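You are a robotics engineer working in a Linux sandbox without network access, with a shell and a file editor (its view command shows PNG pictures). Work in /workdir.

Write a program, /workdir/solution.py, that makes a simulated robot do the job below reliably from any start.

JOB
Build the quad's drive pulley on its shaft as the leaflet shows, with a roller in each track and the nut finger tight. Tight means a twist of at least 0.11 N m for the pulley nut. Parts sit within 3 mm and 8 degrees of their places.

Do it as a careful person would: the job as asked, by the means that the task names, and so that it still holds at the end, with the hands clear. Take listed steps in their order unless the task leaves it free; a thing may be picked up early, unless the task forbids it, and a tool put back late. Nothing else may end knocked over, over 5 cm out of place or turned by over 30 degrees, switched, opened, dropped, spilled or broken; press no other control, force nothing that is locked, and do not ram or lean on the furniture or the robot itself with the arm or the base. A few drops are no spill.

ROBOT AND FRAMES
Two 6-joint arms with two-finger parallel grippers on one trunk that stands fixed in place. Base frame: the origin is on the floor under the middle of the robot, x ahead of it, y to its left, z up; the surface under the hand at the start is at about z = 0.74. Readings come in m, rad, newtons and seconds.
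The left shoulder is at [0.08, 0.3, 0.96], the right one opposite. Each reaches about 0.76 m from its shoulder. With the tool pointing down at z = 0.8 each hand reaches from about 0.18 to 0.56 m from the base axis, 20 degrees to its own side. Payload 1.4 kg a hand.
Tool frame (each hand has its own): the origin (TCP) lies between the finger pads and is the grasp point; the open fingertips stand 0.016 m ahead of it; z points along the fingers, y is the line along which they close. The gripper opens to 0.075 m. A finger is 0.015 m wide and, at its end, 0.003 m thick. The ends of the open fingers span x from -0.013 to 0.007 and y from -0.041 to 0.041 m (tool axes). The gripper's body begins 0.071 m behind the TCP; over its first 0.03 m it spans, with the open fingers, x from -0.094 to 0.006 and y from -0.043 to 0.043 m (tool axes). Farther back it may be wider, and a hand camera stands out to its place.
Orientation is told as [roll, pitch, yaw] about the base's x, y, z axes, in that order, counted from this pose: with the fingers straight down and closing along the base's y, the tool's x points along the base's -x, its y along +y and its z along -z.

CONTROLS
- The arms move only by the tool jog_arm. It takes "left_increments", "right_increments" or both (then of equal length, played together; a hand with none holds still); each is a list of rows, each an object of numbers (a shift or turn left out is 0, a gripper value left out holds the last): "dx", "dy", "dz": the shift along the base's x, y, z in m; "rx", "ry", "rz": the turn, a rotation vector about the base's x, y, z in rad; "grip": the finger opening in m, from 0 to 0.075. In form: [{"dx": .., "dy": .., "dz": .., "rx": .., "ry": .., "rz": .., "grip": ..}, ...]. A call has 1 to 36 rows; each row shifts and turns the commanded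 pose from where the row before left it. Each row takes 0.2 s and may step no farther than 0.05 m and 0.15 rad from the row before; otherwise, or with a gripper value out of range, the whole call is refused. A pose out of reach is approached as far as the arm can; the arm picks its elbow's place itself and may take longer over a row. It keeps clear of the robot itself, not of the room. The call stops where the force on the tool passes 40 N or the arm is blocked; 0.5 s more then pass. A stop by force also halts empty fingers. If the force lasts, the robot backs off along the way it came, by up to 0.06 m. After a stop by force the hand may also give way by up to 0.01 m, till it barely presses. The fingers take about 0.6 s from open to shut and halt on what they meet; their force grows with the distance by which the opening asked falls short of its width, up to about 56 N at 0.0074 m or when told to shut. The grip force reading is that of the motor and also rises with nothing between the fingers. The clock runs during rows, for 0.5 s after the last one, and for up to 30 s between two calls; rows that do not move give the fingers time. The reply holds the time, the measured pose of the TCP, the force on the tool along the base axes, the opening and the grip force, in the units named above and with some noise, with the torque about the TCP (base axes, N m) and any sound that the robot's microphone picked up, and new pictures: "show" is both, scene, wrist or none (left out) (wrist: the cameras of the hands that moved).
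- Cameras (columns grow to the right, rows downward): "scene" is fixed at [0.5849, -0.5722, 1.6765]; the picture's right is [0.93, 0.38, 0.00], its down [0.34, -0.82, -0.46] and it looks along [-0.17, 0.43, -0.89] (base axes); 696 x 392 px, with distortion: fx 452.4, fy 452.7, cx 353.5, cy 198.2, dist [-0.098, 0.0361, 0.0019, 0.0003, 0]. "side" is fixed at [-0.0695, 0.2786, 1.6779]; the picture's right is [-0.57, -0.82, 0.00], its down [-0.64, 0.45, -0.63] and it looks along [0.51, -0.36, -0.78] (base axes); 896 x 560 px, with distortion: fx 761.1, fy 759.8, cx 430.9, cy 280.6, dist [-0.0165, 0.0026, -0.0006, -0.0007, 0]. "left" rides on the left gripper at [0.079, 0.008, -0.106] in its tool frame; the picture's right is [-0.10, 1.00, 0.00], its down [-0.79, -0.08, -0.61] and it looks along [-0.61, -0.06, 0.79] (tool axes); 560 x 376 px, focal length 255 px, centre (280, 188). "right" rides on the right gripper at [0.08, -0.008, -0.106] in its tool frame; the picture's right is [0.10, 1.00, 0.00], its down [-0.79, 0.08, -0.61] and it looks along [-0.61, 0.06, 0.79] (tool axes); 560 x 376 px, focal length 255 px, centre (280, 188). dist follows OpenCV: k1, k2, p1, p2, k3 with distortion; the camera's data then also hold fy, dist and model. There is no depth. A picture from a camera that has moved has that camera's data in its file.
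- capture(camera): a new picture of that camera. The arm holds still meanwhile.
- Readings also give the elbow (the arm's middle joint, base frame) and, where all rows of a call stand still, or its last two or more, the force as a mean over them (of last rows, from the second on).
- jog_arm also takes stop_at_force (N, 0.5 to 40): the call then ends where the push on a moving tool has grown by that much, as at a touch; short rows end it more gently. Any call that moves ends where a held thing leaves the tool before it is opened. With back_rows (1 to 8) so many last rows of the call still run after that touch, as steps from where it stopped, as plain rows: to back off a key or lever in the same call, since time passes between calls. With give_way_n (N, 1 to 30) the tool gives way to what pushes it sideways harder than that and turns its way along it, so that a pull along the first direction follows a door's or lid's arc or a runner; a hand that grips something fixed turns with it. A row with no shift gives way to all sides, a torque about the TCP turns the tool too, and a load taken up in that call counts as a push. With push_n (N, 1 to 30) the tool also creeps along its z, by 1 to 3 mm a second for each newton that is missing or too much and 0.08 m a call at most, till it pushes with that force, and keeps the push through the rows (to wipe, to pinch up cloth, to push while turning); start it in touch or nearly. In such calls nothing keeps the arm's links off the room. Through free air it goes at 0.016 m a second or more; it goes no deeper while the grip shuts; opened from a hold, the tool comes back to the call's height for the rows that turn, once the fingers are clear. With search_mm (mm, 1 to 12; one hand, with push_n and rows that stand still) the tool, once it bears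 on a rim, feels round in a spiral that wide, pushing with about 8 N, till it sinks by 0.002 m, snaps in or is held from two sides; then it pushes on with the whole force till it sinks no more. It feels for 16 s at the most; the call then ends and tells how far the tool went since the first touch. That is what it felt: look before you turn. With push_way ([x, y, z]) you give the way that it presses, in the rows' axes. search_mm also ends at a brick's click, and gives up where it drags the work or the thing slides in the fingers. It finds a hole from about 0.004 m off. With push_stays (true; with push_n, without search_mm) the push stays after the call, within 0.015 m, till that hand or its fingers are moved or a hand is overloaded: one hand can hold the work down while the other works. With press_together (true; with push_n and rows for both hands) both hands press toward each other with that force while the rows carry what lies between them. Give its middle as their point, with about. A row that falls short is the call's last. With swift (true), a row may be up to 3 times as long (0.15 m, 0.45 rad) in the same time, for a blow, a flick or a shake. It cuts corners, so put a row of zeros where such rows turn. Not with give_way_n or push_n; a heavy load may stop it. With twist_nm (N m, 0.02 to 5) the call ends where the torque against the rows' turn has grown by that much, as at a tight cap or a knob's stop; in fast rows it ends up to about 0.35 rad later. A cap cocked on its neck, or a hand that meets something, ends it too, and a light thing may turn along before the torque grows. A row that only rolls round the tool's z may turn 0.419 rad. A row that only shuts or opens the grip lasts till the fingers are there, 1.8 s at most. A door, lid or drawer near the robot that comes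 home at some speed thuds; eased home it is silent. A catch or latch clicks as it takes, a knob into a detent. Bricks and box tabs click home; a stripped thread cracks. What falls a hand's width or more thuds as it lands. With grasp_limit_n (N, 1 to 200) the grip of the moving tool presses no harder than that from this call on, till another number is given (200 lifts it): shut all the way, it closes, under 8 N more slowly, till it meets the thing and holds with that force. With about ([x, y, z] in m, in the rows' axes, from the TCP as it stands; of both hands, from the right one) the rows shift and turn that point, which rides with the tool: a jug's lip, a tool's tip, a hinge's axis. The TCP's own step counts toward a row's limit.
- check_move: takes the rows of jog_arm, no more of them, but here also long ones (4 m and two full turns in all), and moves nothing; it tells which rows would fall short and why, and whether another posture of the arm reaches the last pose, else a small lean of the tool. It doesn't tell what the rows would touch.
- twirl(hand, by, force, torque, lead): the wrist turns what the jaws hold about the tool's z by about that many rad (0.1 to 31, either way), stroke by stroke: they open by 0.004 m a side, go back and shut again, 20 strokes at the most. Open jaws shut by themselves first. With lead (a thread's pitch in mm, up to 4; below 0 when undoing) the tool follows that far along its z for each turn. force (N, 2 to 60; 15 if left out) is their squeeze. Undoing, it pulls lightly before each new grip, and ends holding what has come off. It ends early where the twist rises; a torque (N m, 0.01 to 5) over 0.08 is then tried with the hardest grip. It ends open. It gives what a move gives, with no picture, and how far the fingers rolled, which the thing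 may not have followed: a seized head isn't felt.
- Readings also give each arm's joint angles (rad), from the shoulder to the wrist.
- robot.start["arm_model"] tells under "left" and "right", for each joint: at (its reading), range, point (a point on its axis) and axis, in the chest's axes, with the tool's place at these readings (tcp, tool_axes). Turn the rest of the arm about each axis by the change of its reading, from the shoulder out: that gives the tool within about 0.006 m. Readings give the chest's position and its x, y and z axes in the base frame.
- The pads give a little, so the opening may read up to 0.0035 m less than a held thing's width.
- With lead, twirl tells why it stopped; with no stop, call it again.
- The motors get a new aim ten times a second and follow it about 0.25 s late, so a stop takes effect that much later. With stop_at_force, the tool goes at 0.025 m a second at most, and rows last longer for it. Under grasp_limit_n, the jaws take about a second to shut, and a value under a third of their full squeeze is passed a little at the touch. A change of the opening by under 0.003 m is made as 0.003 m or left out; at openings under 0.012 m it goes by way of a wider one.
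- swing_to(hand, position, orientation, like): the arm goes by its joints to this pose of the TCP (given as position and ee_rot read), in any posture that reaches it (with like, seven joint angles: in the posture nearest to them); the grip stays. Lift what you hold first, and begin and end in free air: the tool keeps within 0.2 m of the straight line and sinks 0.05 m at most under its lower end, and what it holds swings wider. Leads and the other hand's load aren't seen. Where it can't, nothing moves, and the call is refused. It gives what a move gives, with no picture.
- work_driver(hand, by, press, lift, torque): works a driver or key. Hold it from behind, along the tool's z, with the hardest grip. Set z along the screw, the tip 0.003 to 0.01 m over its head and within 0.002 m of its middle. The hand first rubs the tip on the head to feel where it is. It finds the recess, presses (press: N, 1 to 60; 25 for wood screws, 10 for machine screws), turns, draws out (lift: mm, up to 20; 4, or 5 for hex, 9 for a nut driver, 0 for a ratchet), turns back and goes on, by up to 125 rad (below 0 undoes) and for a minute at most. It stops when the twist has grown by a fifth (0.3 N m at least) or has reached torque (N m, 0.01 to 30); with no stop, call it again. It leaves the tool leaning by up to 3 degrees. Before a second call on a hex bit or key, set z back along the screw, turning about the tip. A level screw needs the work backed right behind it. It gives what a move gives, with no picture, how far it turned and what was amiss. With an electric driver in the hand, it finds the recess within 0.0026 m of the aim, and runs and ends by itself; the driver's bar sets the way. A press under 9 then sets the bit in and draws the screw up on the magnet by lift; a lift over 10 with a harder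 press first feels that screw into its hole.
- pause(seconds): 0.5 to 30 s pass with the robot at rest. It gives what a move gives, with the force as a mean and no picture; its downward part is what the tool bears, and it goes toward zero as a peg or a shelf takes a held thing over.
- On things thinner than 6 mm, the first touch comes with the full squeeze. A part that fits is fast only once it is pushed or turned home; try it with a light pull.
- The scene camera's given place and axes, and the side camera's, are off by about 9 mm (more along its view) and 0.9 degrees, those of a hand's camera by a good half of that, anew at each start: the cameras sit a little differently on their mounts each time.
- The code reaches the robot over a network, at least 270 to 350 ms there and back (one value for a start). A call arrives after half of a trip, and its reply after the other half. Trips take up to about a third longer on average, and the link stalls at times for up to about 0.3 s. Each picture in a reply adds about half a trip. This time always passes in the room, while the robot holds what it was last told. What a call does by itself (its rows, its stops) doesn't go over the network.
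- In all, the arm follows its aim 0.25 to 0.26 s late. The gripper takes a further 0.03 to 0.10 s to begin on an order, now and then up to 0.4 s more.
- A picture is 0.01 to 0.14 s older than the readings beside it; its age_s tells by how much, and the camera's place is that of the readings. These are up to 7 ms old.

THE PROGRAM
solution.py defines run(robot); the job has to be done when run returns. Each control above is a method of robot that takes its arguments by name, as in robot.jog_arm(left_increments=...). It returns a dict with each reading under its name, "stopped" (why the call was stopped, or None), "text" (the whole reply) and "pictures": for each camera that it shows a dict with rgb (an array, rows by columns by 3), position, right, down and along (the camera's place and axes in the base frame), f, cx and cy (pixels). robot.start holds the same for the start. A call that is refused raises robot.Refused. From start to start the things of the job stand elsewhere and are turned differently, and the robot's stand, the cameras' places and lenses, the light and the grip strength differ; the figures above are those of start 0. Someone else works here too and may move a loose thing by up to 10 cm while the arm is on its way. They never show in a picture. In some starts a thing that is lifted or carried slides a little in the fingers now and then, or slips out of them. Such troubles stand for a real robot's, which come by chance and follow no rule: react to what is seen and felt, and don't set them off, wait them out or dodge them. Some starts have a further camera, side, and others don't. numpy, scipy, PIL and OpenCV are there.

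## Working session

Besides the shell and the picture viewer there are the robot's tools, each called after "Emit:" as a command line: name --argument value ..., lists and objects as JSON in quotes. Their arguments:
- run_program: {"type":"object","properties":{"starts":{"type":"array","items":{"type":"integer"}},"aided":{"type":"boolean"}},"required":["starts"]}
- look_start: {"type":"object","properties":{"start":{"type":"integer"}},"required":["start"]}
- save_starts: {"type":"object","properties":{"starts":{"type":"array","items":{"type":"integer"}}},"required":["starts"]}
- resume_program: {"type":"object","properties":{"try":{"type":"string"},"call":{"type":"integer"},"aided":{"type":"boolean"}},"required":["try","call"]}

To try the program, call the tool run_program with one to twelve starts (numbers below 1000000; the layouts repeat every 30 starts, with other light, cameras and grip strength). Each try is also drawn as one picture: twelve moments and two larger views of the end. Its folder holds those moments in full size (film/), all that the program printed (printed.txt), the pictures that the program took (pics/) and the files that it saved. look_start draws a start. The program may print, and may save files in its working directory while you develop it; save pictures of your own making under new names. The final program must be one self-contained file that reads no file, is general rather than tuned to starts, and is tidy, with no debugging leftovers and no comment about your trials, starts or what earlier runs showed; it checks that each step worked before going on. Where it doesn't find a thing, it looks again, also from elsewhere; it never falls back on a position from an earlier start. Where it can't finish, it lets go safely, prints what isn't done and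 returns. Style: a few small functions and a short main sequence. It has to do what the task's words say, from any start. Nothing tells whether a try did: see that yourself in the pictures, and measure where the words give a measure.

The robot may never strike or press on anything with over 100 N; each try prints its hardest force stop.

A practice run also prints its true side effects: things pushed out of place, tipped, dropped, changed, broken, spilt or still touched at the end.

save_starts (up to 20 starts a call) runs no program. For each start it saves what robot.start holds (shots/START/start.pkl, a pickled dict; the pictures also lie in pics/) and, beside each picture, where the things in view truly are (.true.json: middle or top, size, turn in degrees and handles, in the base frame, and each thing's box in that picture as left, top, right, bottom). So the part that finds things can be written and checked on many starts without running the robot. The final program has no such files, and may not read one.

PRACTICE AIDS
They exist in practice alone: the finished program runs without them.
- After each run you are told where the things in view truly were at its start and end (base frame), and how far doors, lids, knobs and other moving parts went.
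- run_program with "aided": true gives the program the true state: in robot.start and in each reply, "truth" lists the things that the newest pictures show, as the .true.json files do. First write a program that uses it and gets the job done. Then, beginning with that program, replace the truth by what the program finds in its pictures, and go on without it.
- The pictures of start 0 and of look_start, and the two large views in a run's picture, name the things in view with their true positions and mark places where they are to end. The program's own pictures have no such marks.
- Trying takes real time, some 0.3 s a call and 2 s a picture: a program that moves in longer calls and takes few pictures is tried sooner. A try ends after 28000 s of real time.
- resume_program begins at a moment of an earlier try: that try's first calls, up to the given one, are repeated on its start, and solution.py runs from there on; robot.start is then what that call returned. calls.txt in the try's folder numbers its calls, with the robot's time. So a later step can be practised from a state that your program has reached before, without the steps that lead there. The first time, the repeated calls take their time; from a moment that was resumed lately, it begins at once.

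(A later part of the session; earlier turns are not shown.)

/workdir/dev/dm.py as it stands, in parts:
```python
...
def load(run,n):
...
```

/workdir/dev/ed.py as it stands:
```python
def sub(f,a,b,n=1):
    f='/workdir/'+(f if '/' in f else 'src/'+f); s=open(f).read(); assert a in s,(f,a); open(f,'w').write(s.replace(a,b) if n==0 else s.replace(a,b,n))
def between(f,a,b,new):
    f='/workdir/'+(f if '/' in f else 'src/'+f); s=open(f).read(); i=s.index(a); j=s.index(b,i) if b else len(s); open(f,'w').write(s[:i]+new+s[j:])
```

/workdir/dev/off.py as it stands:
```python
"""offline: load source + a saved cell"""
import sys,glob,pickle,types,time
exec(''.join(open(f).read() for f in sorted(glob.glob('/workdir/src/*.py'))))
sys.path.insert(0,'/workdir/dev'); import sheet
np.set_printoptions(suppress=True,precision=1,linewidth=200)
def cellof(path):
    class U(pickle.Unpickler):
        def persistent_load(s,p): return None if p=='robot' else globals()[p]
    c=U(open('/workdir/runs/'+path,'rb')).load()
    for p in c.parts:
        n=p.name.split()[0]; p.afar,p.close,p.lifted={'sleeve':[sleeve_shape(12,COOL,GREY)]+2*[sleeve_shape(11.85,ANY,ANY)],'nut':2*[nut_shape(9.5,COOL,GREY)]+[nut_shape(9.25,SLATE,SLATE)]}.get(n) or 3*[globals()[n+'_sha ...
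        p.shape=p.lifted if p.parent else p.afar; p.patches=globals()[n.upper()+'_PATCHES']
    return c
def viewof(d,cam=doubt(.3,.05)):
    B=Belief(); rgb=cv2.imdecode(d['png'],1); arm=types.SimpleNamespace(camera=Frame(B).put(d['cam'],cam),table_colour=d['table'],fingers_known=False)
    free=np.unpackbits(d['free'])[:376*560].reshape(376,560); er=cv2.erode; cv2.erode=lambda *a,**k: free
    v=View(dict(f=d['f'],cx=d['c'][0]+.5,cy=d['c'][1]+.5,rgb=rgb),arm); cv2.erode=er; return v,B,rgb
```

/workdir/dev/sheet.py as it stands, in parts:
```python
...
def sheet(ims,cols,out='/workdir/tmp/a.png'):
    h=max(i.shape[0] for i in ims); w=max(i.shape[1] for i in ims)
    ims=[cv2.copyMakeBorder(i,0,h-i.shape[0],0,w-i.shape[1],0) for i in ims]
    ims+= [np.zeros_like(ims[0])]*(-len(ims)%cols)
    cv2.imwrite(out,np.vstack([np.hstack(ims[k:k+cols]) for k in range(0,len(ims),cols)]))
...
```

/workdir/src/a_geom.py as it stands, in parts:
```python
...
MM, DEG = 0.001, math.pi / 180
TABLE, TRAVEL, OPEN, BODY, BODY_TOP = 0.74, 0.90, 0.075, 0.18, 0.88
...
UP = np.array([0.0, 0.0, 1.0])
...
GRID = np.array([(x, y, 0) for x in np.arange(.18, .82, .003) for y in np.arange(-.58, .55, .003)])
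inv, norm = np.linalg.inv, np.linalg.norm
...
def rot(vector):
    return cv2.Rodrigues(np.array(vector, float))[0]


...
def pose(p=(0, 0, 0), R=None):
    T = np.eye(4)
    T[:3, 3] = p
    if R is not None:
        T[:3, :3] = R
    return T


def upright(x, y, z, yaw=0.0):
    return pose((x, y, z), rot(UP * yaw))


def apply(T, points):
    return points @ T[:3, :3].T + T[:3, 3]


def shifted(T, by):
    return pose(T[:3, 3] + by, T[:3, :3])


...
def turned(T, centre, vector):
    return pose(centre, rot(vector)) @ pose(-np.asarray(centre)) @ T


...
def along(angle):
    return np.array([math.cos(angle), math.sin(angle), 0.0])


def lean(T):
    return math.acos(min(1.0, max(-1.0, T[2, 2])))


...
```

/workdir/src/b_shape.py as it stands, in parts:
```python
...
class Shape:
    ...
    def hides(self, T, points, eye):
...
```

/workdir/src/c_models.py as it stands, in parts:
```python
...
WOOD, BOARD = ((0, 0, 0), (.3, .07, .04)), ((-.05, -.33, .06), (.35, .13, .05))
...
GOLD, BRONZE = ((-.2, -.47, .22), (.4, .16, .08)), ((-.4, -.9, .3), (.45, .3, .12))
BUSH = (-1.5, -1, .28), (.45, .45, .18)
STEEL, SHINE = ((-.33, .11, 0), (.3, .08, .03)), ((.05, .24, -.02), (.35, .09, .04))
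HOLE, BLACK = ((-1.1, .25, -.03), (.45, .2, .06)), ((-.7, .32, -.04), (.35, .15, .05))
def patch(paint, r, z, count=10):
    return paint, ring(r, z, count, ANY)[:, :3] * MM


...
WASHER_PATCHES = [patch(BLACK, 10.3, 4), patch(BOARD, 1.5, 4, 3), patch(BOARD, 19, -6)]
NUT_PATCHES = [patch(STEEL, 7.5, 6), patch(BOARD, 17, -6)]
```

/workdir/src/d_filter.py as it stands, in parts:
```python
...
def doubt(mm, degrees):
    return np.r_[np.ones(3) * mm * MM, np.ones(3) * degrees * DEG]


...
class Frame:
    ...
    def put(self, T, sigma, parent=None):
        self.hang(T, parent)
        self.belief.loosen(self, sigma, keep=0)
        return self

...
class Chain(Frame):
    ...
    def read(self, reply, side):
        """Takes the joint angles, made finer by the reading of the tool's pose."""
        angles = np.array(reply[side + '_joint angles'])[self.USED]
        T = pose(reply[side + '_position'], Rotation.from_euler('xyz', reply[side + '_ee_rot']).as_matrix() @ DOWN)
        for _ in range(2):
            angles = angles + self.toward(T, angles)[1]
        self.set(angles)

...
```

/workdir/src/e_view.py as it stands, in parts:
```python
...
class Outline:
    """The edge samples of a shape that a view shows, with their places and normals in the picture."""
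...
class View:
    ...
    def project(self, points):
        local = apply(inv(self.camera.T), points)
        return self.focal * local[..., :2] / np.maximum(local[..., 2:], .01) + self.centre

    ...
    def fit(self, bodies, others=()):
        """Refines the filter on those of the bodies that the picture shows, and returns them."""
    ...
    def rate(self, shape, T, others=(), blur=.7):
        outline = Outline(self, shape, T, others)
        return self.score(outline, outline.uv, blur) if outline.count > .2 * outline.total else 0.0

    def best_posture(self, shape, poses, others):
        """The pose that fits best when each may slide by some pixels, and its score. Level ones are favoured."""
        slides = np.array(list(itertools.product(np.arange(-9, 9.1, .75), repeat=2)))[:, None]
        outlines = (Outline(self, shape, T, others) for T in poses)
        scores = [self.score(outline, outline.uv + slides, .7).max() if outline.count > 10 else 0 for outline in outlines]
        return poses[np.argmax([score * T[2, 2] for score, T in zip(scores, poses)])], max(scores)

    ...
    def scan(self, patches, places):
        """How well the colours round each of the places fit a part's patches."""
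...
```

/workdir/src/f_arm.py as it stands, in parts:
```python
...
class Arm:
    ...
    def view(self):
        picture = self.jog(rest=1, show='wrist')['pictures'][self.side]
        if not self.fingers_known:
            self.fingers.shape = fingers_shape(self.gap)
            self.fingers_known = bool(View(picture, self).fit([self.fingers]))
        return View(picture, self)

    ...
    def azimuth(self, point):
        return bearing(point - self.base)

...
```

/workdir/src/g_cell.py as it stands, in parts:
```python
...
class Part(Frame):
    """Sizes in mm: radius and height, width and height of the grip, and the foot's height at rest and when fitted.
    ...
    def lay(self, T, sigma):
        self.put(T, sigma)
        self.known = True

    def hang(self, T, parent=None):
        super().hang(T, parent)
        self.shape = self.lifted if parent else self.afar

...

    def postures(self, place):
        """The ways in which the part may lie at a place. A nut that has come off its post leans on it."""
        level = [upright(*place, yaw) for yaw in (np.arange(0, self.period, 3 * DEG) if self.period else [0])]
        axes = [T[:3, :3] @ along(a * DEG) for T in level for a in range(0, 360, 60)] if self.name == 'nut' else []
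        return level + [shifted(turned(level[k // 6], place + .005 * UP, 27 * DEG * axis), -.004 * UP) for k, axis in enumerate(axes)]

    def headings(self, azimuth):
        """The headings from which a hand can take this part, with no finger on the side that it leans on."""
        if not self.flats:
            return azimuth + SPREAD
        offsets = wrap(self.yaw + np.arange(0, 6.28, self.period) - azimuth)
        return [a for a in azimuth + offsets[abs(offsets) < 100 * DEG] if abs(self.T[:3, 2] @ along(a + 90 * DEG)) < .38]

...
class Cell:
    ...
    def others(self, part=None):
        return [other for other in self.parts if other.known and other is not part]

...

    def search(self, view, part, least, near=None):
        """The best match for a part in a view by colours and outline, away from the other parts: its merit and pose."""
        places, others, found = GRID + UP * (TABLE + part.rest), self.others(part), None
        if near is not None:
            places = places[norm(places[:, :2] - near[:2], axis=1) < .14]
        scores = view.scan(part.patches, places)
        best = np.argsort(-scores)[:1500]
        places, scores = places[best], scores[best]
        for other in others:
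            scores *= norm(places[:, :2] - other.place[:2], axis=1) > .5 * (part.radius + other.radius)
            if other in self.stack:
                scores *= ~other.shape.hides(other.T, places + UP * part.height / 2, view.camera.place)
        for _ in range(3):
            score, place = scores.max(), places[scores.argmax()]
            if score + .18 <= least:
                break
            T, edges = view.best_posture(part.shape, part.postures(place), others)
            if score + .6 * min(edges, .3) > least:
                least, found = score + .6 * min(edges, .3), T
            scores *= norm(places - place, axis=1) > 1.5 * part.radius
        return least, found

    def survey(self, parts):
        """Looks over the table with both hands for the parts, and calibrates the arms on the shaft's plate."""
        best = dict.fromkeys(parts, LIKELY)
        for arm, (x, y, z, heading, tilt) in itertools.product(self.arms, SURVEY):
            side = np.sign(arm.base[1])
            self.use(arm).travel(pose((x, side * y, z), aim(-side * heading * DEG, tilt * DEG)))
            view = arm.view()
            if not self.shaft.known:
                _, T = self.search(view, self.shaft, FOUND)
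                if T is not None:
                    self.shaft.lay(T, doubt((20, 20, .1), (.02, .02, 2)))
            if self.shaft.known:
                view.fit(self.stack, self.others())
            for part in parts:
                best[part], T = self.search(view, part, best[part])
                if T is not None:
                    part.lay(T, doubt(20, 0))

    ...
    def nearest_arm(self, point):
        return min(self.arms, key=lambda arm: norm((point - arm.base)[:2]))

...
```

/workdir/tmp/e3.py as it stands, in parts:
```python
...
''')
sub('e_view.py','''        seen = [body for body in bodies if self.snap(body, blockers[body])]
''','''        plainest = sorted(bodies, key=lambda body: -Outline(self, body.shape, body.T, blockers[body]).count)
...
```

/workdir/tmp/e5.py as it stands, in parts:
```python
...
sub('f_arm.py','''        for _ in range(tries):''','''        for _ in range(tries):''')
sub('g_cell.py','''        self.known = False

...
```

Emit:
run_program --starts '[30,31,32,33,34,35,36,38]' --aided true

```text
start 30: the program ran to its end; ended at 293 s after 205 calls; force stops 0; side effects: none; picture: runs/043_start30/film.png
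truly, at the start (base frame, m): finned sheave middle [0.262, -0.067, 0.755], turned 99.0 degrees; pulley sleeve middle [0.431, 0.247, 0.76], turned -31.0 degrees; sliding sheave middle [0.494, 0.05, 0.759], turned 72.0 degrees; roller weight middle [0.405, -0.231, 0.757], turned 0.0 degrees; roller weight middle [0.405, -0.275, 0.757], turned 0.0 degrees; roller weight middle [0.405, -0.319, 0.757], turned 0.0 degrees; roller weight middle [0.449, -0.231, 0.757], turned 0.0 degrees; roller weight middle [0.449, -0.275, 0.757], turned 0.0 degrees; roller weight middle [0.449, -0.319, 0.757], turned 0.0 degrees; ramp plate middle [0.591, -0.316, 0.752], turned 152.0 degrees; pulley washer middle [0.418, -0.397, 0.758], turned -90.0 degrees; pulley nut middle [0.418, -0.453, 0.761], turned -90.0 degrees
truly, at the end (base frame, m): finned sheave middle [0.327, -0.08, 0.755], turned 98.0 degrees; pulley sleeve middle [0.397, 0.261, 0.752], turned -111.0 degrees; sliding sheave middle [0.496, 0.044, 0.759], turned 71.0 degrees; roller weight middle [0.528, -0.289, 0.749], turned -24.0 degrees; roller weight middle [0.531, -0.181, 0.747], turned 157.0 degrees; roller weight middle [0.405, -0.319, 0.757], turned 0.0 degrees; roller weight middle [0.665, -0.098, 0.749], turned 25.0 degrees; roller weight middle [0.45, -0.277, 0.757], turned 178.0 degrees; roller weight middle [0.45, -0.32, 0.757], turned 2.0 degrees; ramp plate middle [0.596, -0.321, 0.752], turned 152.0 degrees; pulley washer middle [0.448, -0.298, 0.753], turned -118.0 degrees; pulley nut middle [0.335, -0.36, 0.75], turned 65.0 degrees

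start 31: the program ran to its end; ended at 290 s after 188 calls; force stops 0; side effects: cv roller on the floor; cv fan was dropped, not set down; cv ramp was dropped, not set down; cv boss was dropped, not set down; picture: runs/043_start31/film.png
truly, at the start (base frame, m): finned sheave middle [0.487, 0.387, 0.755], turned 43.0 degrees; pulley sleeve middle [0.387, 0.062, 0.76], turned -26.0 degrees; sliding sheave middle [0.601, 0.017, 0.759], turned -89.0 degrees; roller weight middle [0.455, -0.131, 0.757], turned 0.0 degrees; roller weight middle [0.455, -0.175, 0.757], turned 0.0 degrees; roller weight middle [0.455, -0.219, 0.757], turned 0.0 degrees; roller weight middle [0.499, -0.131, 0.757], turned 0.0 degrees; roller weight middle [0.499, -0.175, 0.757], turned 0.0 degrees; roller weight middle [0.499, -0.219, 0.757], turned 0.0 degrees; ramp plate middle [0.605, -0.347, 0.752], turned -19.0 degrees; pulley washer middle [0.468, -0.297, 0.758], turned -90.0 degrees; pulley nut middle [0.469, -0.353, 0.761], turned -92.0 degrees
truly, at the end (base frame, m): finned sheave middle [0.498, 0.332, 0.755], turned 43.0 degrees; pulley sleeve middle [0.31, 0.199, 0.752], turned -46.0 degrees; sliding sheave middle [0.62, 0.102, 0.759], turned -87.0 degrees; roller weight middle [0.455, -0.131, 0.757], turned 0.0 degrees; roller weight middle [0.455, -0.175, 0.757], turned 0.0 degrees; roller weight middle [0.455, -0.219, 0.757], turned 0.0 degrees; roller weight middle [0.499, -0.131, 0.757], turned 0.0 degrees; roller weight middle [0.534, -0.09, 0.009], turned -163.0 degrees; roller weight middle [0.858, -0.062, 0.749], turned 89.0 degrees; ramp plate middle [0.564, -0.179, 0.757], turned -23.0 degrees; pulley washer middle [0.43, -0.277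, 0.742], turned -77.0 degrees; pulley nut middle [0.505, -0.273, 0.745], turned -135.0 degrees; pulley leaflet middle [0.815, 0.165, 0.873], turned -91.0 degrees

start 32: the program ran to its end; ended at 292 s after 191 calls; force stops 0; side effects: none; picture: runs/043_start32/film.png
truly, at the start (base frame, m): finned sheave middle [0.639, -0.136, 0.755], turned -179.0 degrees; pulley sleeve middle [0.497, 0.347, 0.76], turned 107.0 degrees; sliding sheave middle [0.554, 0.189, 0.759], turned 57.0 degrees; roller weight middle [0.455, -0.131, 0.757], turned 0.0 degrees; roller weight middle [0.455, -0.175, 0.757], turned 0.0 degrees; roller weight middle [0.455, -0.219, 0.757], turned 0.0 degrees; roller weight middle [0.499, -0.131, 0.757], turned 0.0 degrees; roller weight middle [0.499, -0.175, 0.757], turned 0.0 degrees; roller weight middle [0.499, -0.219, 0.757], turned 0.0 degrees; ramp plate middle [0.33, 0.007, 0.752], turned 114.0 degrees; pulley washer middle [0.468, -0.297, 0.758], turned -90.0 degrees; pulley nut middle [0.463, -0.335, 0.757], turned -90.0 degrees
truly, at the end (base frame, m): finned sheave middle [0.599, -0.089, 0.758], turned 162.0 degrees; pulley sleeve middle [0.498, 0.311, 0.752], turned -179.0 degrees; sliding sheave middle [0.495, 0.228, 0.759], turned 57.0 degrees; roller weight middle [0.456, -0.121, 0.757], turned -180.0 degrees; roller weight middle [0.484, -0.085, 0.749], turned 163.0 degrees; roller weight middle [0.456, -0.221, 0.757], turned 2.0 degrees; roller weight middle [0.499, -0.131, 0.757], turned 0.0 degrees; roller weight middle [0.501, -0.177, 0.757], turned 180.0 degrees; roller weight middle [0.476, -0.134, 0.757], turned -60.0 degrees; ramp plate middle [0.33, 0.005, 0.752], turned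 114.0 degrees; pulley washer middle [0.488, -0.212, 0.753], turned -106.0 degrees; pulley nut middle [0.413, -0.177, 0.75], turned 163.0 degrees

start 33: the program ran to its end; ended at 301 s after 201 calls; force stops 0; side effects: cv roller on the floor; picture: runs/043_start33/film.png
truly, at the start (base frame, m): finned sheave middle [0.415, 0.244, 0.755], turned -78.0 degrees; pulley sleeve middle [0.528, 0.213, 0.76], turned -10.0 degrees; sliding sheave middle [0.629, 0.261, 0.759], turned 177.0 degrees; roller weight middle [0.455, -0.081, 0.757], turned 0.0 degrees; roller weight middle [0.455, -0.125, 0.757], turned 0.0 degrees; roller weight middle [0.455, -0.169, 0.757], turned 0.0 degrees; roller weight middle [0.499, -0.081, 0.757], turned 0.0 degrees; roller weight middle [0.499, -0.125, 0.757], turned 0.0 degrees; roller weight middle [0.499, -0.169, 0.757], turned 0.0 degrees; ramp plate middle [0.356, -0.016, 0.752], turned 157.0 degrees; pulley washer middle [0.468, -0.247, 0.758], turned -90.0 degrees; pulley nut middle [0.474, -0.286, 0.757], turned -87.0 degrees
truly, at the end (base frame, m): finned sheave middle [0.415, 0.243, 0.755], turned -78.0 degrees; pulley sleeve middle [0.496, 0.221, 0.752], turned 76.0 degrees; sliding sheave middle [0.629, 0.261, 0.759], turned 177.0 degrees; roller weight middle [0.327, -0.881, 0.007], turned -57.0 degrees; roller weight middle [0.455, -0.125, 0.757], turned 0.0 degrees; roller weight middle [0.455, -0.169, 0.757], turned 0.0 degrees; roller weight middle [0.499, -0.081, 0.757], turned 0.0 degrees; roller weight middle [0.499, -0.125, 0.757], turned 0.0 degrees; roller weight middle [0.26, -0.133, 0.749], turned 8.0 degrees; ramp plate middle [0.358, -0.014, 0.752], turned 157.0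 degrees; pulley washer middle [0.52, -0.245, 0.742], turned 104.0 degrees; pulley nut middle [0.47, -0.287, 0.757], turned -85.0 degrees

start 34: the program ran to its end; ended at 278 s after 182 calls; force stops 0; side effects: cv roller on the floor; picture: runs/043_start34/film.png
truly, at the start (base frame, m): finned sheave middle [0.341, 0.144, 0.755], turned 167.0 degrees; pulley sleeve middle [0.58, 0.346, 0.76], turned 115.0 degrees; sliding sheave middle [0.614, 0.235, 0.759], turned -114.0 degrees; roller weight middle [0.455, -0.031, 0.757], turned 0.0 degrees; roller weight middle [0.455, -0.075, 0.757], turned 0.0 degrees; roller weight middle [0.455, -0.119, 0.757], turned 0.0 degrees; roller weight middle [0.499, -0.031, 0.757], turned 0.0 degrees; roller weight middle [0.499, -0.075, 0.757], turned 0.0 degrees; roller weight middle [0.499, -0.119, 0.757], turned 0.0 degrees; ramp plate middle [0.642, -0.013, 0.752], turned -32.0 degrees; pulley washer middle [0.468, -0.197, 0.758], turned -90.0 degrees; pulley nut middle [0.468, -0.253, 0.761], turned -90.0 degrees
truly, at the end (base frame, m): finned sheave middle [0.428, 0.117, 0.76], turned 166.0 degrees; pulley sleeve middle [0.541, 0.413, 0.76], turned 116.0 degrees; sliding sheave middle [0.596, 0.237, 0.759], turned -114.0 degrees; roller weight middle [0.481, 0.044, 0.755], turned 0.0 degrees; roller weight middle [0.455, -0.075, 0.757], turned 0.0 degrees; roller weight middle [0.455, -0.119, 0.757], turned 0.0 degrees; roller weight middle [0.499, -0.031, 0.757], turned 0.0 degrees; roller weight middle [0.499, -0.075, 0.757], turned 0.0 degrees; roller weight middle [0.101, -0.404, 0.009], turned -135.0 degrees; ramp plate middle [0.657, -0.015, 0.752], turned -32.0 degrees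; pulley washer middle [0.503, -0.199, 0.742], turned -88.0 degrees; pulley nut middle [0.298, -0.347, 0.745], turned -169.0 degrees

start 35: the program ran to its end; ended at 282 s after 190 calls; force stops 0; side effects: cv roller on the floor; cv roller on the floor; picture: runs/043_start35/film.png
truly, at the start (base frame, m): finned sheave middle [0.397, 0.192, 0.755], turned 145.0 degrees; pulley sleeve middle [0.596, 0.209, 0.76], turned -164.0 degrees; sliding sheave middle [0.512, 0.361, 0.759], turned -3.0 degrees; roller weight middle [0.455, -0.131, 0.757], turned 0.0 degrees; roller weight middle [0.455, -0.175, 0.757], turned 0.0 degrees; roller weight middle [0.455, -0.219, 0.757], turned 0.0 degrees; roller weight middle [0.499, -0.131, 0.757], turned 0.0 degrees; roller weight middle [0.499, -0.175, 0.757], turned 0.0 degrees; roller weight middle [0.499, -0.219, 0.757], turned 0.0 degrees; ramp plate middle [0.671, -0.166, 0.752], turned 134.0 degrees; pulley washer middle [0.468, -0.297, 0.758], turned -90.0 degrees; pulley nut middle [0.468, -0.353, 0.761], turned -90.0 degrees
truly, at the end (base frame, m): finned sheave middle [0.399, 0.194, 0.755], turned 145.0 degrees; pulley sleeve middle [0.519, 0.217, 0.752], turned -97.0 degrees; sliding sheave middle [0.516, 0.359, 0.759], turned -3.0 degrees; roller weight middle [0.455, -0.131, 0.757], turned 0.0 degrees; roller weight middle [0.455, -0.175, 0.757], turned 0.0 degrees; roller weight middle [0.455, -0.219, 0.757], turned 0.0 degrees; roller weight middle [0.806, 0.128, 0.007], turned 163.0 degrees; roller weight middle [0.499, -0.175, 0.757], turned 0.0 degrees; roller weight middle [0.986, -1.059, 0.009], turned 136.0 degrees; ramp plate middle [0.724, -0.198, 0.752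], turned 133.0 degrees; pulley washer middle [0.42, -0.299, 0.742], turned -85.0 degrees; pulley nut middle [0.405, -0.335, 0.745], turned -18.0 degrees; pulley leaflet middle [0.806, 0.16, 0.873], turned -87.0 degrees

start 36: the program ran to its end; ended at 308 s after 209 calls; force stops 0; side effects: none; picture: runs/043_start36/film.png
truly, at the start (base frame, m): finned sheave middle [0.399, 0.243, 0.755], turned 167.0 degrees; pulley sleeve middle [0.378, -0.044, 0.76], turned -9.0 degrees; sliding sheave middle [0.662, -0.177, 0.759], turned 86.0 degrees; roller weight middle [0.455, -0.231, 0.757], turned 0.0 degrees; roller weight middle [0.455, -0.275, 0.757], turned 0.0 degrees; roller weight middle [0.455, -0.319, 0.757], turned 0.0 degrees; roller weight middle [0.499, -0.231, 0.757], turned 0.0 degrees; roller weight middle [0.499, -0.275, 0.757], turned 0.0 degrees; roller weight middle [0.499, -0.319, 0.757], turned 0.0 degrees; ramp plate middle [0.346, -0.189, 0.752], turned -160.0 degrees; pulley washer middle [0.468, -0.397, 0.758], turned -90.0 degrees; pulley nut middle [0.468, -0.452, 0.761], turned -83.0 degrees; pulley leaflet middle [0.681, 0.141, 0.873], turned -83.0 degrees
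truly, at the end (base frame, m):

start 38: the program ran to its end; ended at 311 s after 205 calls; force stops 0; side effects: cv fan was dropped, not set down; cv sheave was dropped, not set down; cv boss was dropped, not set down; picture: runs/043_start38/film.png
truly, at the start (base frame, m): finned sheave middle [0.332, -0.054, 0.755], turned -121.0 degrees; pulley sleeve middle [0.511, 0.282, 0.76], turned 141.0 degrees; sliding sheave middle [0.607, 0.053, 0.759], turned -176.0 degrees; roller weight middle [0.455, -0.131, 0.757], turned 0.0 degrees; roller weight middle [0.455, -0.175, 0.757], turned 0.0 degrees; roller weight middle [0.455, -0.219, 0.757], turned 0.0 degrees; roller weight middle [0.499, -0.131, 0.757], turned 0.0 degrees; roller weight middle [0.499, -0.175, 0.757], turned 0.0 degrees; roller weight middle [0.499, -0.219, 0.757], turned 0.0 degrees; ramp plate middle [0.631, -0.215, 0.752], turned 56.0 degrees; pulley washer middle [0.468, -0.297, 0.758], turned -90.0 degrees; pulley nut middle [0.467, -0.352, 0.761], turned -84.0 degrees
truly, at the end (base frame, m): finned sheave middle [0.365, -0.019, 0.755], turned -121.0 degrees; pulley sleeve middle [0.478, 0.269, 0.752], turned 110.0 degrees; sliding sheave middle [0.619, 0.046, 0.759], turned -176.0 degrees; roller weight middle [0.455, -0.131, 0.757], turned 0.0 degrees; roller weight middle [0.455, -0.175, 0.757], turned 0.0 degrees; roller weight middle [0.455, -0.219, 0.757], turned 0.0 degrees; roller weight middle [0.499, -0.131, 0.757], turned 0.0 degrees; roller weight middle [0.677, -0.028, 0.749], turned -80.0 degrees; roller weight middle [0.536, -0.146, 0.749], turned -122.0 degrees; ramp plate middle [0.633, -0.215, 0.752], turned 56.0 degrees; pulley washer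 middle [0.426, -0.309, 0.742], turned -55.0 degrees; pulley nut middle [0.392, -0.335, 0.745], turned -56.0 degrees
```

```bash
cd /workdir && grep -h "^DROP\|^SKIP" runs/043*/log.txt | sort -k2,2 -k4,4n | grep -v "finned\|sliding\|ramp" | cut -c1-100; grep -h "^DROP\|^SKIP" runs/043*/log.txt | grep "finned\|sliding\|ramp" | grep -v "'tilt', 0)"; dev/mk
```

```text
DROP nut from 45 aside 0 ('[-1.5 7.0 757.0]', 'tilt', 28)
DROP nut from 81 aside 0 ('[-61.2 22.9 745.0]', 'tilt', 0)
DROP nut from 115 aside 0 ('[-142.6 132.7 750.0]', 'tilt', 90)
DROP nut from 128 aside 0 ('[-61.6 20.8 745.0]', 'tilt', 0)
DROP nut from 134 aside 0 ('[-78.8 92.7 750.0]', 'tilt', 90)
DROP nut from 136 aside 0 ('[-169.7 -95.2 745.0]', 'tilt', 0)
DROP nut from 152 aside 184 ('[-74.2 -24.9 750.0]', 'tilt', 90)
DROP nut from 153 aside 84 ('[26.1 -8.0 745.0]', 'tilt', 180)
DROP roller from 51 aside 0 ('[352.4 156.3 749.0]', 'tilt', 90)
DROP roller from 92 aside 0 None
DROP roller from 96 aside 0 ('[46.4 79.1 749.0]', 'tilt', 90)
DROP roller from 98 aside 0 None
DROP roller from 110 aside 0 ('[121.3 -57.3 749.0]', 'tilt', 90)
DROP roller from 110 aside 0 ('[43.6 35.0 749.0]', 'tilt', 90)
DROP roller from 112 aside 0 ('[44.5 0.5 757.0]', 'tilt', 90)
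DROP roller from 132 aside 0 ('[308.9 260.3 7.0]', 'tilt', 0)
DROP roller from 136 aside 0 ('[40.1 -1.3 757.0]', 'tilt', 90)
DROP roller from 141 aside 0 ('[27.9 83.1 9.0]', 'tilt', 90)
DROP roller from 151 aside 11 ('[-277.2 -177.9 9.0]', 'tilt', 90)
DROP roller from 151 aside 49 ('[-5.1 -14.9 757.0]', 'tilt', 90)
DROP roller from 153 aside 34 ('[436.5 -822.3 9.0]', 'tilt', 90)
DROP roller from 154 aside 83 ('[-241.9 -41.9 749.0]', 'tilt', 90)
DROP roller from 155 aside 17 ('[-203.4 -65.3 749.0]', 'tilt', 90)
DROP roller from 155 aside 82 ('[0.7 -6.8 755.0]', 'tilt', 90)
SKIP sleeve the sleeve has been moved
DROP sleeve from 29 aside 0 ('[2.9 -43.5 752.0]', 'tilt', 90)
DROP sleeve from 32 aside 0 ('[-41.3 10.8 752.0]', 'tilt', 90)
DROP sleeve from 56 aside 0 None
DROP sleeve from 97 aside 0 ('[-77.0 10.0 752.0]', 'tilt', 90)
DROP sleeve from 105 aside 0 ('[-42.0 12.2 752.0]', 'tilt', 90)
DROP sleeve from 148 aside 6 ('[-33.7 -3.1 752.0]', 'tilt', 90)
DROP sleeve from 149 aside 1 ('[-84.7 134.7 752.0]', 'tilt', 90)
DROP washer from 80 aside 0 ('[-24.9 -6.6 742.0]', 'tilt', 180)
DROP washer from 119 aside 0 ('[35.6 -4.2 742.0]', 'tilt', 180)
DROP washer from 138 aside 0 ('[-42.1 -0.5 742.0]', 'tilt', 0)
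DROP washer from 148 aside 0 ('[54.0 7.9 742.0]', 'tilt', 0)
DROP washer from 151 aside 109 ('[-0.6 -0.3 753.0]', 'tilt', 0)
DROP washer from 151 aside 17 ('[-43.0 2.0 742.0]', 'tilt', 0)
DROP washer from 152 aside 171 None
DROP washer from 153 aside 100 ('[-4.5 -5.9 753.0]', 'tilt', 0)
DROP ramp plate from 150 aside 177 ('[-0.6 -6.0 757.0]', 'tilt', 5)
SKIP sliding sheave the sliding sheave has been moved
SKIP sliding sheave the sliding sheave has been moved
DROP finned sheave from 158 aside 49 ('[-17.1 0.1 758.0]', 'tilt', 4)
SKIP sliding sheave the sliding sheave has slipped out
DROP finned sheave from 149 aside 94 ('[-2.2 -4.5 760.0]', 'tilt', 6)
SKIP ramp plate the ramp plate has been moved
DROP ramp plate from 149 aside 76 None
DROP sliding sheave from 143 aside 18 None
DROP finned sheave from 39 aside 0 None
1333 solution.py
```

```bash
cd /workdir && f=$(grep -l "slipped" runs/043*/log.txt); echo $f; grep -B8 -A4 "TROUBLE.*slipped" $f | cut -c1-200; grep -n "SKIP\|^DROP" $f | cut -c1-90; grep -B3 -A1 "TROUBLE.*slipped" runs/041_start46/log.txt | cut -c1-80; sed -n '396,400p' runs/041_start46/calls.txt; grep -c "^PLAN" <(sed '/slipped/q' runs/041_start46/log.txt)
```

```text
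runs/043_start34/log.txt
150 231s l take/travel d[-0.1 -0.8 -13.8] lag[1.9 1.0 -0.1 0.2 -0.1 0.2] Fz1 Tz0.05 g55.1/0 
  v40 c151 take: sli 0.45 [609.8 245.4 740.2] l0.2 y37.2 err[-4.3 10.4 0.2] t0 y-114.0
152 234s l take/settle d[-1.7 -0.7 -2.9] lag[-0.8 0.9 -1.6 -0.3 0.2 -0.1] Fz1 Tz0.05 g55.1/0 
153 235s l take/settle d[0.8 -0.9 1.6] lag[-0.7 0.6 -1.5 0.0 0.1 -0.1] Fz0 Tz-0.01 g55.1/0 
154 236s l take/settle d[0.7 -0.6 1.5] lag[-0.3 -0.4 -1.4 -0.0 0.0 -0.1] Fz0 Tz-0.02 g55.1/0 
155 237s l take/settle d[0.3 0.4 1.4] lag[-0.2 -0.1 -1.0 -0.0 0.0 -0.1] Fz-1 Tz-0.02 g55.1/0 
156 238s l take d[0.0 0.0 0.0] lag[-0.5 -1.2 -1.1 -0.1 0.1 -0.3] Fz-1 Tz0.01 g32.5/57 
157 240s l take/settle d[-0.1 0.0 25.0] lag[-14.3 1.4 -22.9 0.4 3.6 0.1] Fz-4 Tz-0.01 g32.5/57 slid[96.6 137.8 2.5] 3.4 
TROUBLE the sliding sheave has slipped out take/settle
SKIP sliding sheave the sliding sheave has slipped out
159 244s l free_hands d[0.0 0.0 0.0] lag[11.7 -0.7 19.0 -0.3 -3.2 0.0] Fz-1 Tz-0.02 g12.1/0 slid[127.8 135.4 44.4] 3.5 
160 245s l free_hands d[-0.2 0.0 30.0] lag[-0.8 -0.7 -5.2 0.0 0.5 -0.1] Fz-2 Tz-0.03 g12.1/0 
161 246s l inspect/travel d[-0.3 0.0 50.7] lag[0.7 -0.0 -0.1 0.0 0.1 -0.0] Fz-2 Tz-0.02 g12.1/0 
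44:DROP nut from 136 aside 0 ('[-169.7 -95.2 745.0]', 'tilt', 0)
67:DROP washer from 119 aside 0 ('[35.6 -4.2 742.0]', 'tilt', 180)
91:DROP roller from 151 aside 11 ('[-277.2 -177.9 9.0]', 'tilt', 90)
115:DROP roller from 155 aside 82 ('[0.7 -6.8 755.0]', 'tilt', 90)
127:SKIP sleeve the sleeve has been moved
157:DROP ramp plate from 51 aside 0 ('[13.9 -11.2 752.0]', 'tilt', 0)
176:SKIP sliding sheave the sliding sheave has slipped out
203:DROP finned sheave from 149 aside 94 ('[-2.2 -4.5 760.0]', 'tilt', 6)
395 557s r build/take d[0.0 0.0 0.0] lag[1.0 0.5 -0.6 0.0 -0.2 -0.1] Fz0 Tz0.03 
396 558s r take/settle d[-0.0 -0.0 25.1] lag[-2.9 -0.5 -5.2 -0.2 0.5 0.0] Fz-4 T
  v93 c397 take/watch: sha 0.19[511.4 -18.1] | fin 0.23 | sle 0.28 | rol 0.54 [-
TROUBLE the roller has slipped out bring/travel
399 563s r build/free_hands d[0.0 0.0 0.0] lag[3.7 1.8 1.0 -0.2 -0.3 0.1] Fz0 Tz
396 558.0 s jog_arm
397 559.2 s jog_arm
398 561.9 s jog_arm
399 563.3 s jog_arm
400 564.5 s jog_arm
11
```

```bash
cd /workdir && PYTHONPATH=dev python - <<'E'
from ed import *
sub('c_models.py','''NUT_PATCHES = [patch(STEEL, 7.5, 6), patch(BOARD, 17, -6)]
''','''NUT_PATCHES = [patch(STEEL, 7.5, 6), patch(BOARD, 17, -6)]
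FALLEN_PATCHES = {'sleeve': [patch(STEEL, 7, 14), patch(WOOD, 34, 6)],
                  'washer': [patch(BLACK, 10.3, 4), patch(WOOD, 20, 0)],
                  'nut': [patch(STEEL, 6.5, 8), patch(WOOD, 21, 0)]}
''')
sub('e_view.py',"return poses[np.argmax([score * T[2, 2] for score, T in zip(scores, poses)])], max(scores)","return poses[np.argmax([score * max(T[2, 2], .89) for score, T in zip(scores, poses)])], max(scores)")
sub('g_cell.py','''        self.put(T, sigma)
        self.known = True
''','''        """Puts the part at a pose in the room, with an uncertainty along the room's axes."""
        self.put(pose(T[:3, 3]), sigma).hang(T)
        self.known = True
''')
between('g_cell.py','    def postures(self, place):','    def headings(','''    def beds(self):
        """The heights at which the part may lie, with its colours there. Once handled, it may have fallen."""
        fallen = self.tried and self.name in FALLEN_PATCHES
        return [(self.rest, self.patches)] + ([(0, FALLEN_PATCHES[self.name])] if fallen else [])

    def postures(self, place, azimuth):
        """The ways in which the part may lie at a place: level, leaning on the nut's post, or on its side."""
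        level = [upright(*place, yaw) for yaw in (np.arange(0, self.period, 3 * DEG) if self.period else [0])]
        if self.name == 'nut' and place[2] > TABLE:
            return level + [shifted(turned(T, place + .005 * UP, 27 * DEG * T[:3, :3] @ along(a * DEG)), -.004 * UP)
                            for T in level for a in range(0, 360, 60)]
        if self.name in ('nut', 'sleeve') and self.tried:
            side = pose((self.height / 2, 0, self.width / 2), rot([0, -90 * DEG, 0]) @ rot(UP * 30 * DEG))
            return level + [upright(*place, azimuth + a * DEG) @ side for a in range(-90, 90, 4)]
        return level

''')
between('g_cell.py','    def search(self, view, part, least, near=None):','    def survey(','''    def spots(self, view, part, near):
        """The places at which a view's colours fit a part best, away from the other parts, with their scores."""
        for rest, patches in part.beds():
            places = GRID + UP * (TABLE + rest)
            if near is not None:
                places = places[norm(places[:, :2] - near[:2], axis=1) < .14]
            scores = view.scan(patches, places)
            best = np.argsort(-scores)[:1500]
            places, scores = places[best], scores[best]
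            for other in self.others(part):
                scores *= norm(places[:, :2] - other.place[:2], axis=1) > .5 * (part.radius + other.radius)
                if other in self.stack:
                    scores *= ~other.shape.hides(other.T, places + UP * part.height / 2, view.camera.place)
            for _ in range(3):
                yield scores.max(), places[scores.argmax()]
                scores *= norm(places - places[scores.argmax()], axis=1) > 1.5 * part.radius

    def search(self, view, part, least, near=None):
        """The best match for a part in a view by colours and outline: its merit and pose."""
        found = None
        for score, place in self.spots(view, part, near):
            if score + .18 > least:
                postures = part.postures(place, self.nearest_arm(place).azimuth(place))
                T, edges = view.best_posture(part.afar, postures, self.others(part))
                if score + .6 * min(edges, .3) > least:
                    least, found = score + .6 * min(edges, .3), T
        return least, found

''')
E
cat > tmp/dr.py <<'E'
exec(open('/workdir/dev/off.py').read())
c=cellof('042_start40/cell_17.pkl'); ims=[]
for f in sorted(glob.glob('runs/043*/drop[014].pkl'),key=lambda f:f[-5]):
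    d=pickle.load(open(f,'rb')); t=d['mine']
    if not t: continue
    v,B,rgb=viewof(d); p0=[p for p in c.parts if p.name==d['name']][0]
    for p in c.parts: p.known=False
    for (n,T) in d['all']:
        p=[p for p in c.parts if p.name==n and not p.known][0]; p.local=T; p.known=True
    p0.tried=[1]; t0=time.time(); near=d['T'][:3,3]
    if norm((t['centre']-near)[:2])>.12: near=np.array(t['centre'])
    sp=list(c.spots(v,p0,near)); m,T=c.search(v,p0,.3,near)
    b=Part(B,p0.name,[p0.afar],None,(1,1)); tipped = 6 if lean(T) > .1 else .3; b.lay(T,doubt((6, 6, 5 if p0.rest else .3), (tipped, tipped, 3))); ok=v.fit([b])
    print(f[9:16],p0.name,'tilt',t['tilt'],f'merit {m:.2f} lean {lean(b.T)/DEG:.0f} rate {v.rate(b.shape,b.T):.2f}',bool(ok),(apply(b.T,UP*p0.height/2)-t['centre'])*1000,' '.join(f"{s:.2f}@{norm((q-t['centre'])[:2])*1000:.0f}" for s,q in sp),f'{time.time()-t0:.1f}s')
    u=np.clip(v.project(np.array(t['centre'])).astype(int),45,(515,331)); o=u-45; im=cv2.resize(np.ascontiguousarray(rgb[o[1]:o[1]+90,o[0]:o[0]+90,::-1]),None,fx=2.5,fy=2.5,interpolation=cv2.INTER_CUBIC)
    for p in Outline(v,b.shape,b.T).uv: cv2.circle(im,tuple((((p-o+.5)*2.5-.5)*16).astype(int)),10,(0,0,255),-1,cv2.LINE_AA,4)
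    ims.append(im)
sheet.sheet(ims,7)
E
python tmp/dr.py
```

```text
start33 nut tilt 28 merit 0.77 lean 28 rate 0.36 True [ 1.7 -6.4  0.4] 0.59@8 0.33@30 0.33@67 0.54@50 0.54@82 0.52@67 0.5s
start38 nut tilt 0 merit 0.60 lean 91 rate 0.06 True [109.3 -59.2   3.3] 0.37@85 0.36@82 0.36@90 0.56@115 0.56@124 0.56@141 2.0s
start32 nut tilt 90 merit 0.68 lean 90 rate 0.02 False [  4.  116.   -0.5] 0.41@82 0.40@108 0.39@125 0.63@116 0.60@134 0.59@105 2.1s
start30 nut tilt 90 merit 0.62 lean 92 rate 0.09 True [104.8 -37.5  -3.6] 0.37@137 0.37@70 0.36@125 0.56@139 0.54@136 0.53@113 2.1s
start35 nut tilt 0 merit 0.75 lean 0 rate 0.46 True [-3.2 -2.2  3.7] 0.35@82 0.31@81 0.30@83 0.57@6 0.54@101 0.50@126 1.9s
start31 nut tilt 180 merit 0.77 lean 0 rate 0.31 True [ 6.4  1.3 -0.3] 0.37@83 0.36@62 0.35@36 0.59@14 0.58@108 0.56@85 1.9s
start34 nut tilt 0 merit 0.47 lean 90 rate 0.01 False [137.   16.    4.5] 0.18@111 0.17@138 0.17@123 0.43@138 0.42@137 0.42@138 1.7s
start36 nut tilt 90 merit 0.61 lean 90 rate -0.00 False [ 98.  -82.   -0.5] 0.34@133 0.32@96 0.32@101 0.57@128 0.53@121 0.52@138 1.9s
start33 washer tilt 0 merit 1.01 lean 0 rate 0.51 True [ 1.  -3.1  1. ] 0.29@73 0.27@52 0.24@92 0.83@3 0.44@77 0.43@59 0.1s
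start38 washer tilt 180 merit 0.96 lean 0 rate 0.56 True [-10.9  -4.2   2. ] 0.29@5 0.27@132 0.25@110 0.78@14 0.44@128 0.42@18 0.1s
start32 washer tilt 0 merit 0.67 lean 0 rate 0.52 True [4.9 4.2 4.8] 0.49@5 0.42@24 0.40@16 0.43@68 0.40@101 0.39@111 0.1s
start30 washer tilt 0 merit 0.73 lean 0 rate 0.50 True [-2.2 -2.2  3.7] 0.55@4 0.40@24 0.37@25 0.42@107 0.42@129 0.29@129 0.1s
start35 washer tilt 0 merit 1.07 lean 0 rate 0.58 True [-2.2 -2.9  2.6] 0.27@91 0.25@178 0.24@179 0.89@5 0.45@16 0.44@143 0.1s
start31 washer tilt 0 merit 0.98 lean 0 rate 0.57 True [4.4 2.3 2.2] 0.32@50 0.31@17 0.25@114 0.80@9 0.45@13 0.42@162 0.1s
start34 washer tilt 180 merit 0.69 lean 0 rate 0.39 True [1.  4.7 0. ] 0.43@27 0.32@27 0.23@119 0.51@6 0.45@79 0.41@107 0.1s
start33 sleeve tilt 90 merit 0.75 lean 91 rate 0.18 True [24.5  6.4 -0.4] 0.43@95 0.39@111 0.38@148 0.65@21 0.56@102 0.56@102 0.7s
start38 sleeve tilt 90 merit 0.78 lean 90 rate 0.01 False [ 2. 12.  0.] 0.46@13 0.42@27 0.34@121 0.72@12 0.60@19 0.59@24 0.8s
start32 sleeve tilt 90 merit 0.71 lean 87 rate 0.35 True [-2.9  7.3  1. ] 0.47@97 0.43@63 0.40@72 0.62@23 0.58@36 0.58@34 0.9s
start30 sleeve tilt 90 merit 0.72 lean 90 rate 0.33 True [ 7.4  2.  -0.1] 0.41@158 0.38@23 0.37@153 0.62@20 0.60@35 0.57@28 1.1s
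start35 sleeve tilt 90 merit 0.80 lean 90 rate 0.28 True [ 3.3  0.3 -0. ] 0.36@13 0.33@183 0.32@95 0.65@13 0.52@22 0.51@16 0.6s
start31 sleeve tilt 90 merit 0.55 lean 90 rate -0.02 False [ 92. -86.   0.] 0.12@129 0.11@134 0.11@119 0.52@140 0.51@126 0.51@136 0.7s
```

View /workdir/tmp/a.png

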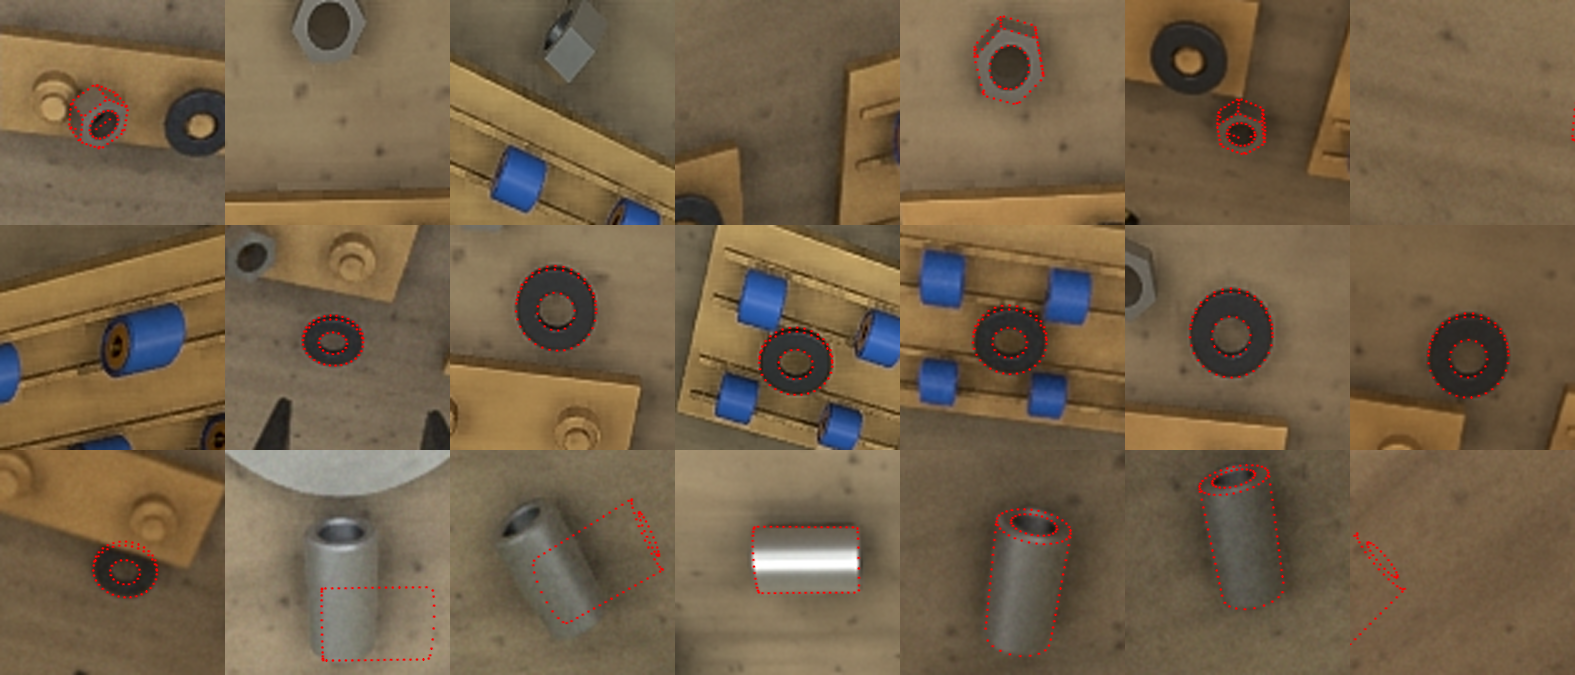

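```bash
cd /workdir && cat > tmp/dr2.py <<'E'
exec(open('/workdir/dev/off.py').read())
np.set_printoptions(precision=2)
for f in sorted(glob.glob('runs/043*/drop[04].pkl'),key=lambda f:f[-5]):
    d=pickle.load(open(f,'rb')); t=d['mine']
    if not t: continue
    v,B,rgb=viewof(d); c=np.array(t['centre']); u=v.project(c)
    if (abs(u-v.centre)>v.centre+20).any(): continue
    o=np.clip(u.astype(int)-30,0,None); T=v.tints[o[1]:o[1]+60,o[0]:o[0]+60].reshape(-1,3); T=T[abs(T[:,1]-.15)<.35]
    bg=np.median(T,0); fg=T[T[:,1]>bg[1]+.08]
    print(f[9:16],d['name'],t['tilt'],'bg',bg,'n',len(fg),'fg',np.median(fg,0),'sd',fg.std(0))
E
python tmp/dr2.py
```

```text
start33 nut 28 bg [-0.16  0.01 -0.  ] n 383 fg [-0.55  0.19 -0.02] sd [0.31 0.1  0.02]
start38 nut 0 bg [-0.01  0.02  0.01] n 503 fg [-0.07  0.27 -0.02] sd [0.22 0.07 0.01]
start32 nut 90 bg [-0.31  0.02 -0.01] n 548 fg [-0.28  0.23 -0.03] sd [0.21 0.08 0.01]
start35 nut 0 bg [0.06 0.03 0.01] n 574 fg [-0.02  0.25 -0.02] sd [0.19 0.07 0.01]
start31 nut 180 bg [-0.23  0.01 -0.  ] n 636 fg [-0.74  0.22 -0.02] sd [0.23 0.1  0.02]
start33 sleeve 90 bg [-0.12  0.04 -0.01] n 1346 fg [-0.04  0.23 -0.02] sd [0.19 0.06 0.01]
start38 sleeve 90 bg [-0.16  0.04 -0.01] n 1334 fg [-0.08  0.24 -0.02] sd [0.17 0.06 0.01]
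start32 sleeve 90 bg [-0.03  0.03 -0.01] n 1123 fg [ 0.08  0.27 -0.04] sd [0.33 0.08 0.02]
start30 sleeve 90 bg [-0.25  0.02 -0.  ] n 1356 fg [-0.16  0.26 -0.02] sd [0.19 0.07 0.02]
start35 sleeve 90 bg [-0.13  0.02 -0.  ] n 1326 fg [-0.08  0.23 -0.02] sd [0.13 0.06 0.01]
```

```bash
cd /workdir && PYTHONPATH=dev python - <<'E'
from ed import *
between('c_models.py',"FALLEN_PATCHES",None,'''FALLEN_PATCHES = {'sleeve': [patch(METAL, 9, 14), patch(WOOD, 29, 12)],
                  'washer': [patch(BLACK, 10.3, 4), patch(WOOD, 20, 0)],
                  'nut': [patch(METAL, 7.5, 10), patch(WOOD, 21, 5)]}
''')
sub('c_models.py',"BUSH = (-1.5, -1, .28), (.45, .45, .18)","BUSH, METAL = ((-1.5, -1, .28), (.45, .45, .18)), ((-.2, .25, -.02), (.45, .08, .04))")
E
python tmp/dr.py | grep -v washer
```

```text
start33 nut tilt 28 merit 0.77 lean 28 rate 0.36 True [ 1.7 -6.4  0.4] 0.59@8 0.33@30 0.33@67 0.45@106 0.44@107 0.43@125 0.5s
start38 nut tilt 0 merit 0.82 lean 0 rate 0.54 True [-11.2  -4.   -0.5] 0.37@85 0.36@82 0.36@90 0.64@12 0.47@154 0.45@154 1.7s
start32 nut tilt 90 merit 0.64 lean 0 rate 0.03 False [205.   8.  -5.] 0.41@82 0.40@108 0.39@125 0.52@205 0.46@201 0.45@9 2.0s
start30 nut tilt 90 merit 0.46 lean 32 rate 0.15 True [ 99.7 -88.6   7.4] 0.37@137 0.37@70 0.36@125 0.28@35 0.28@24 0.27@29 1.7s
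start35 nut tilt 0 merit 0.91 lean 0 rate 0.46 True [-3.1 -2.2  3.4] 0.35@82 0.31@81 0.30@83 0.73@2 0.44@147 0.44@148 1.8s
start31 nut tilt 180 merit 0.88 lean 0 rate 0.31 True [5.  1.2 1.4] 0.37@83 0.36@62 0.35@36 0.70@5 0.45@80 0.45@90 2.1s
start34 nut tilt 0 merit 0.35 lean 90 rate 0.04 False [116.  -23.    4.5] 0.18@111 0.17@138 0.17@123 0.27@118 0.27@132 0.27@110 1.8s
start36 nut tilt 90 merit 0.41 lean 25 rate 0.12 True [126.4   0.3  14.2] 0.34@133 0.32@96 0.32@101 0.28@123 0.28@110 0.27@96 1.8s
start33 sleeve tilt 90 merit 0.97 lean 89 rate 0.31 True [ 9.5 -1.9  0.2] 0.43@95 0.39@111 0.38@148 0.79@11 0.64@110 0.62@100 0.7s
start38 sleeve tilt 90 merit 0.98 lean 90 rate 0.28 True [ 2.4 -4.7 -0.2] 0.46@13 0.42@27 0.34@121 0.81@6 0.67@16 0.54@23 0.8s
start32 sleeve tilt 90 merit 0.79 lean 87 rate 0.35 True [-2.7  7.2  1. ] 0.47@97 0.43@63 0.40@72 0.64@7 0.56@94 0.54@80 0.7s
start30 sleeve tilt 90 merit 0.90 lean 90 rate 0.33 True [7.3 1.8 0. ] 0.41@158 0.38@23 0.37@153 0.72@8 0.55@11 0.52@27 0.8s
start35 sleeve tilt 90 merit 0.98 lean 90 rate 0.29 True [ 3.3  0.3 -0.1] 0.36@13 0.33@183 0.32@95 0.82@4 0.57@115 0.55@21 0.7s
start31 sleeve tilt 90 merit 0.31 lean 90 rate 0.06 False [  14. -113.    0.] 0.12@129 0.11@134 0.11@119 0.27@137 0.27@114 0.26@99 0.6s
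```

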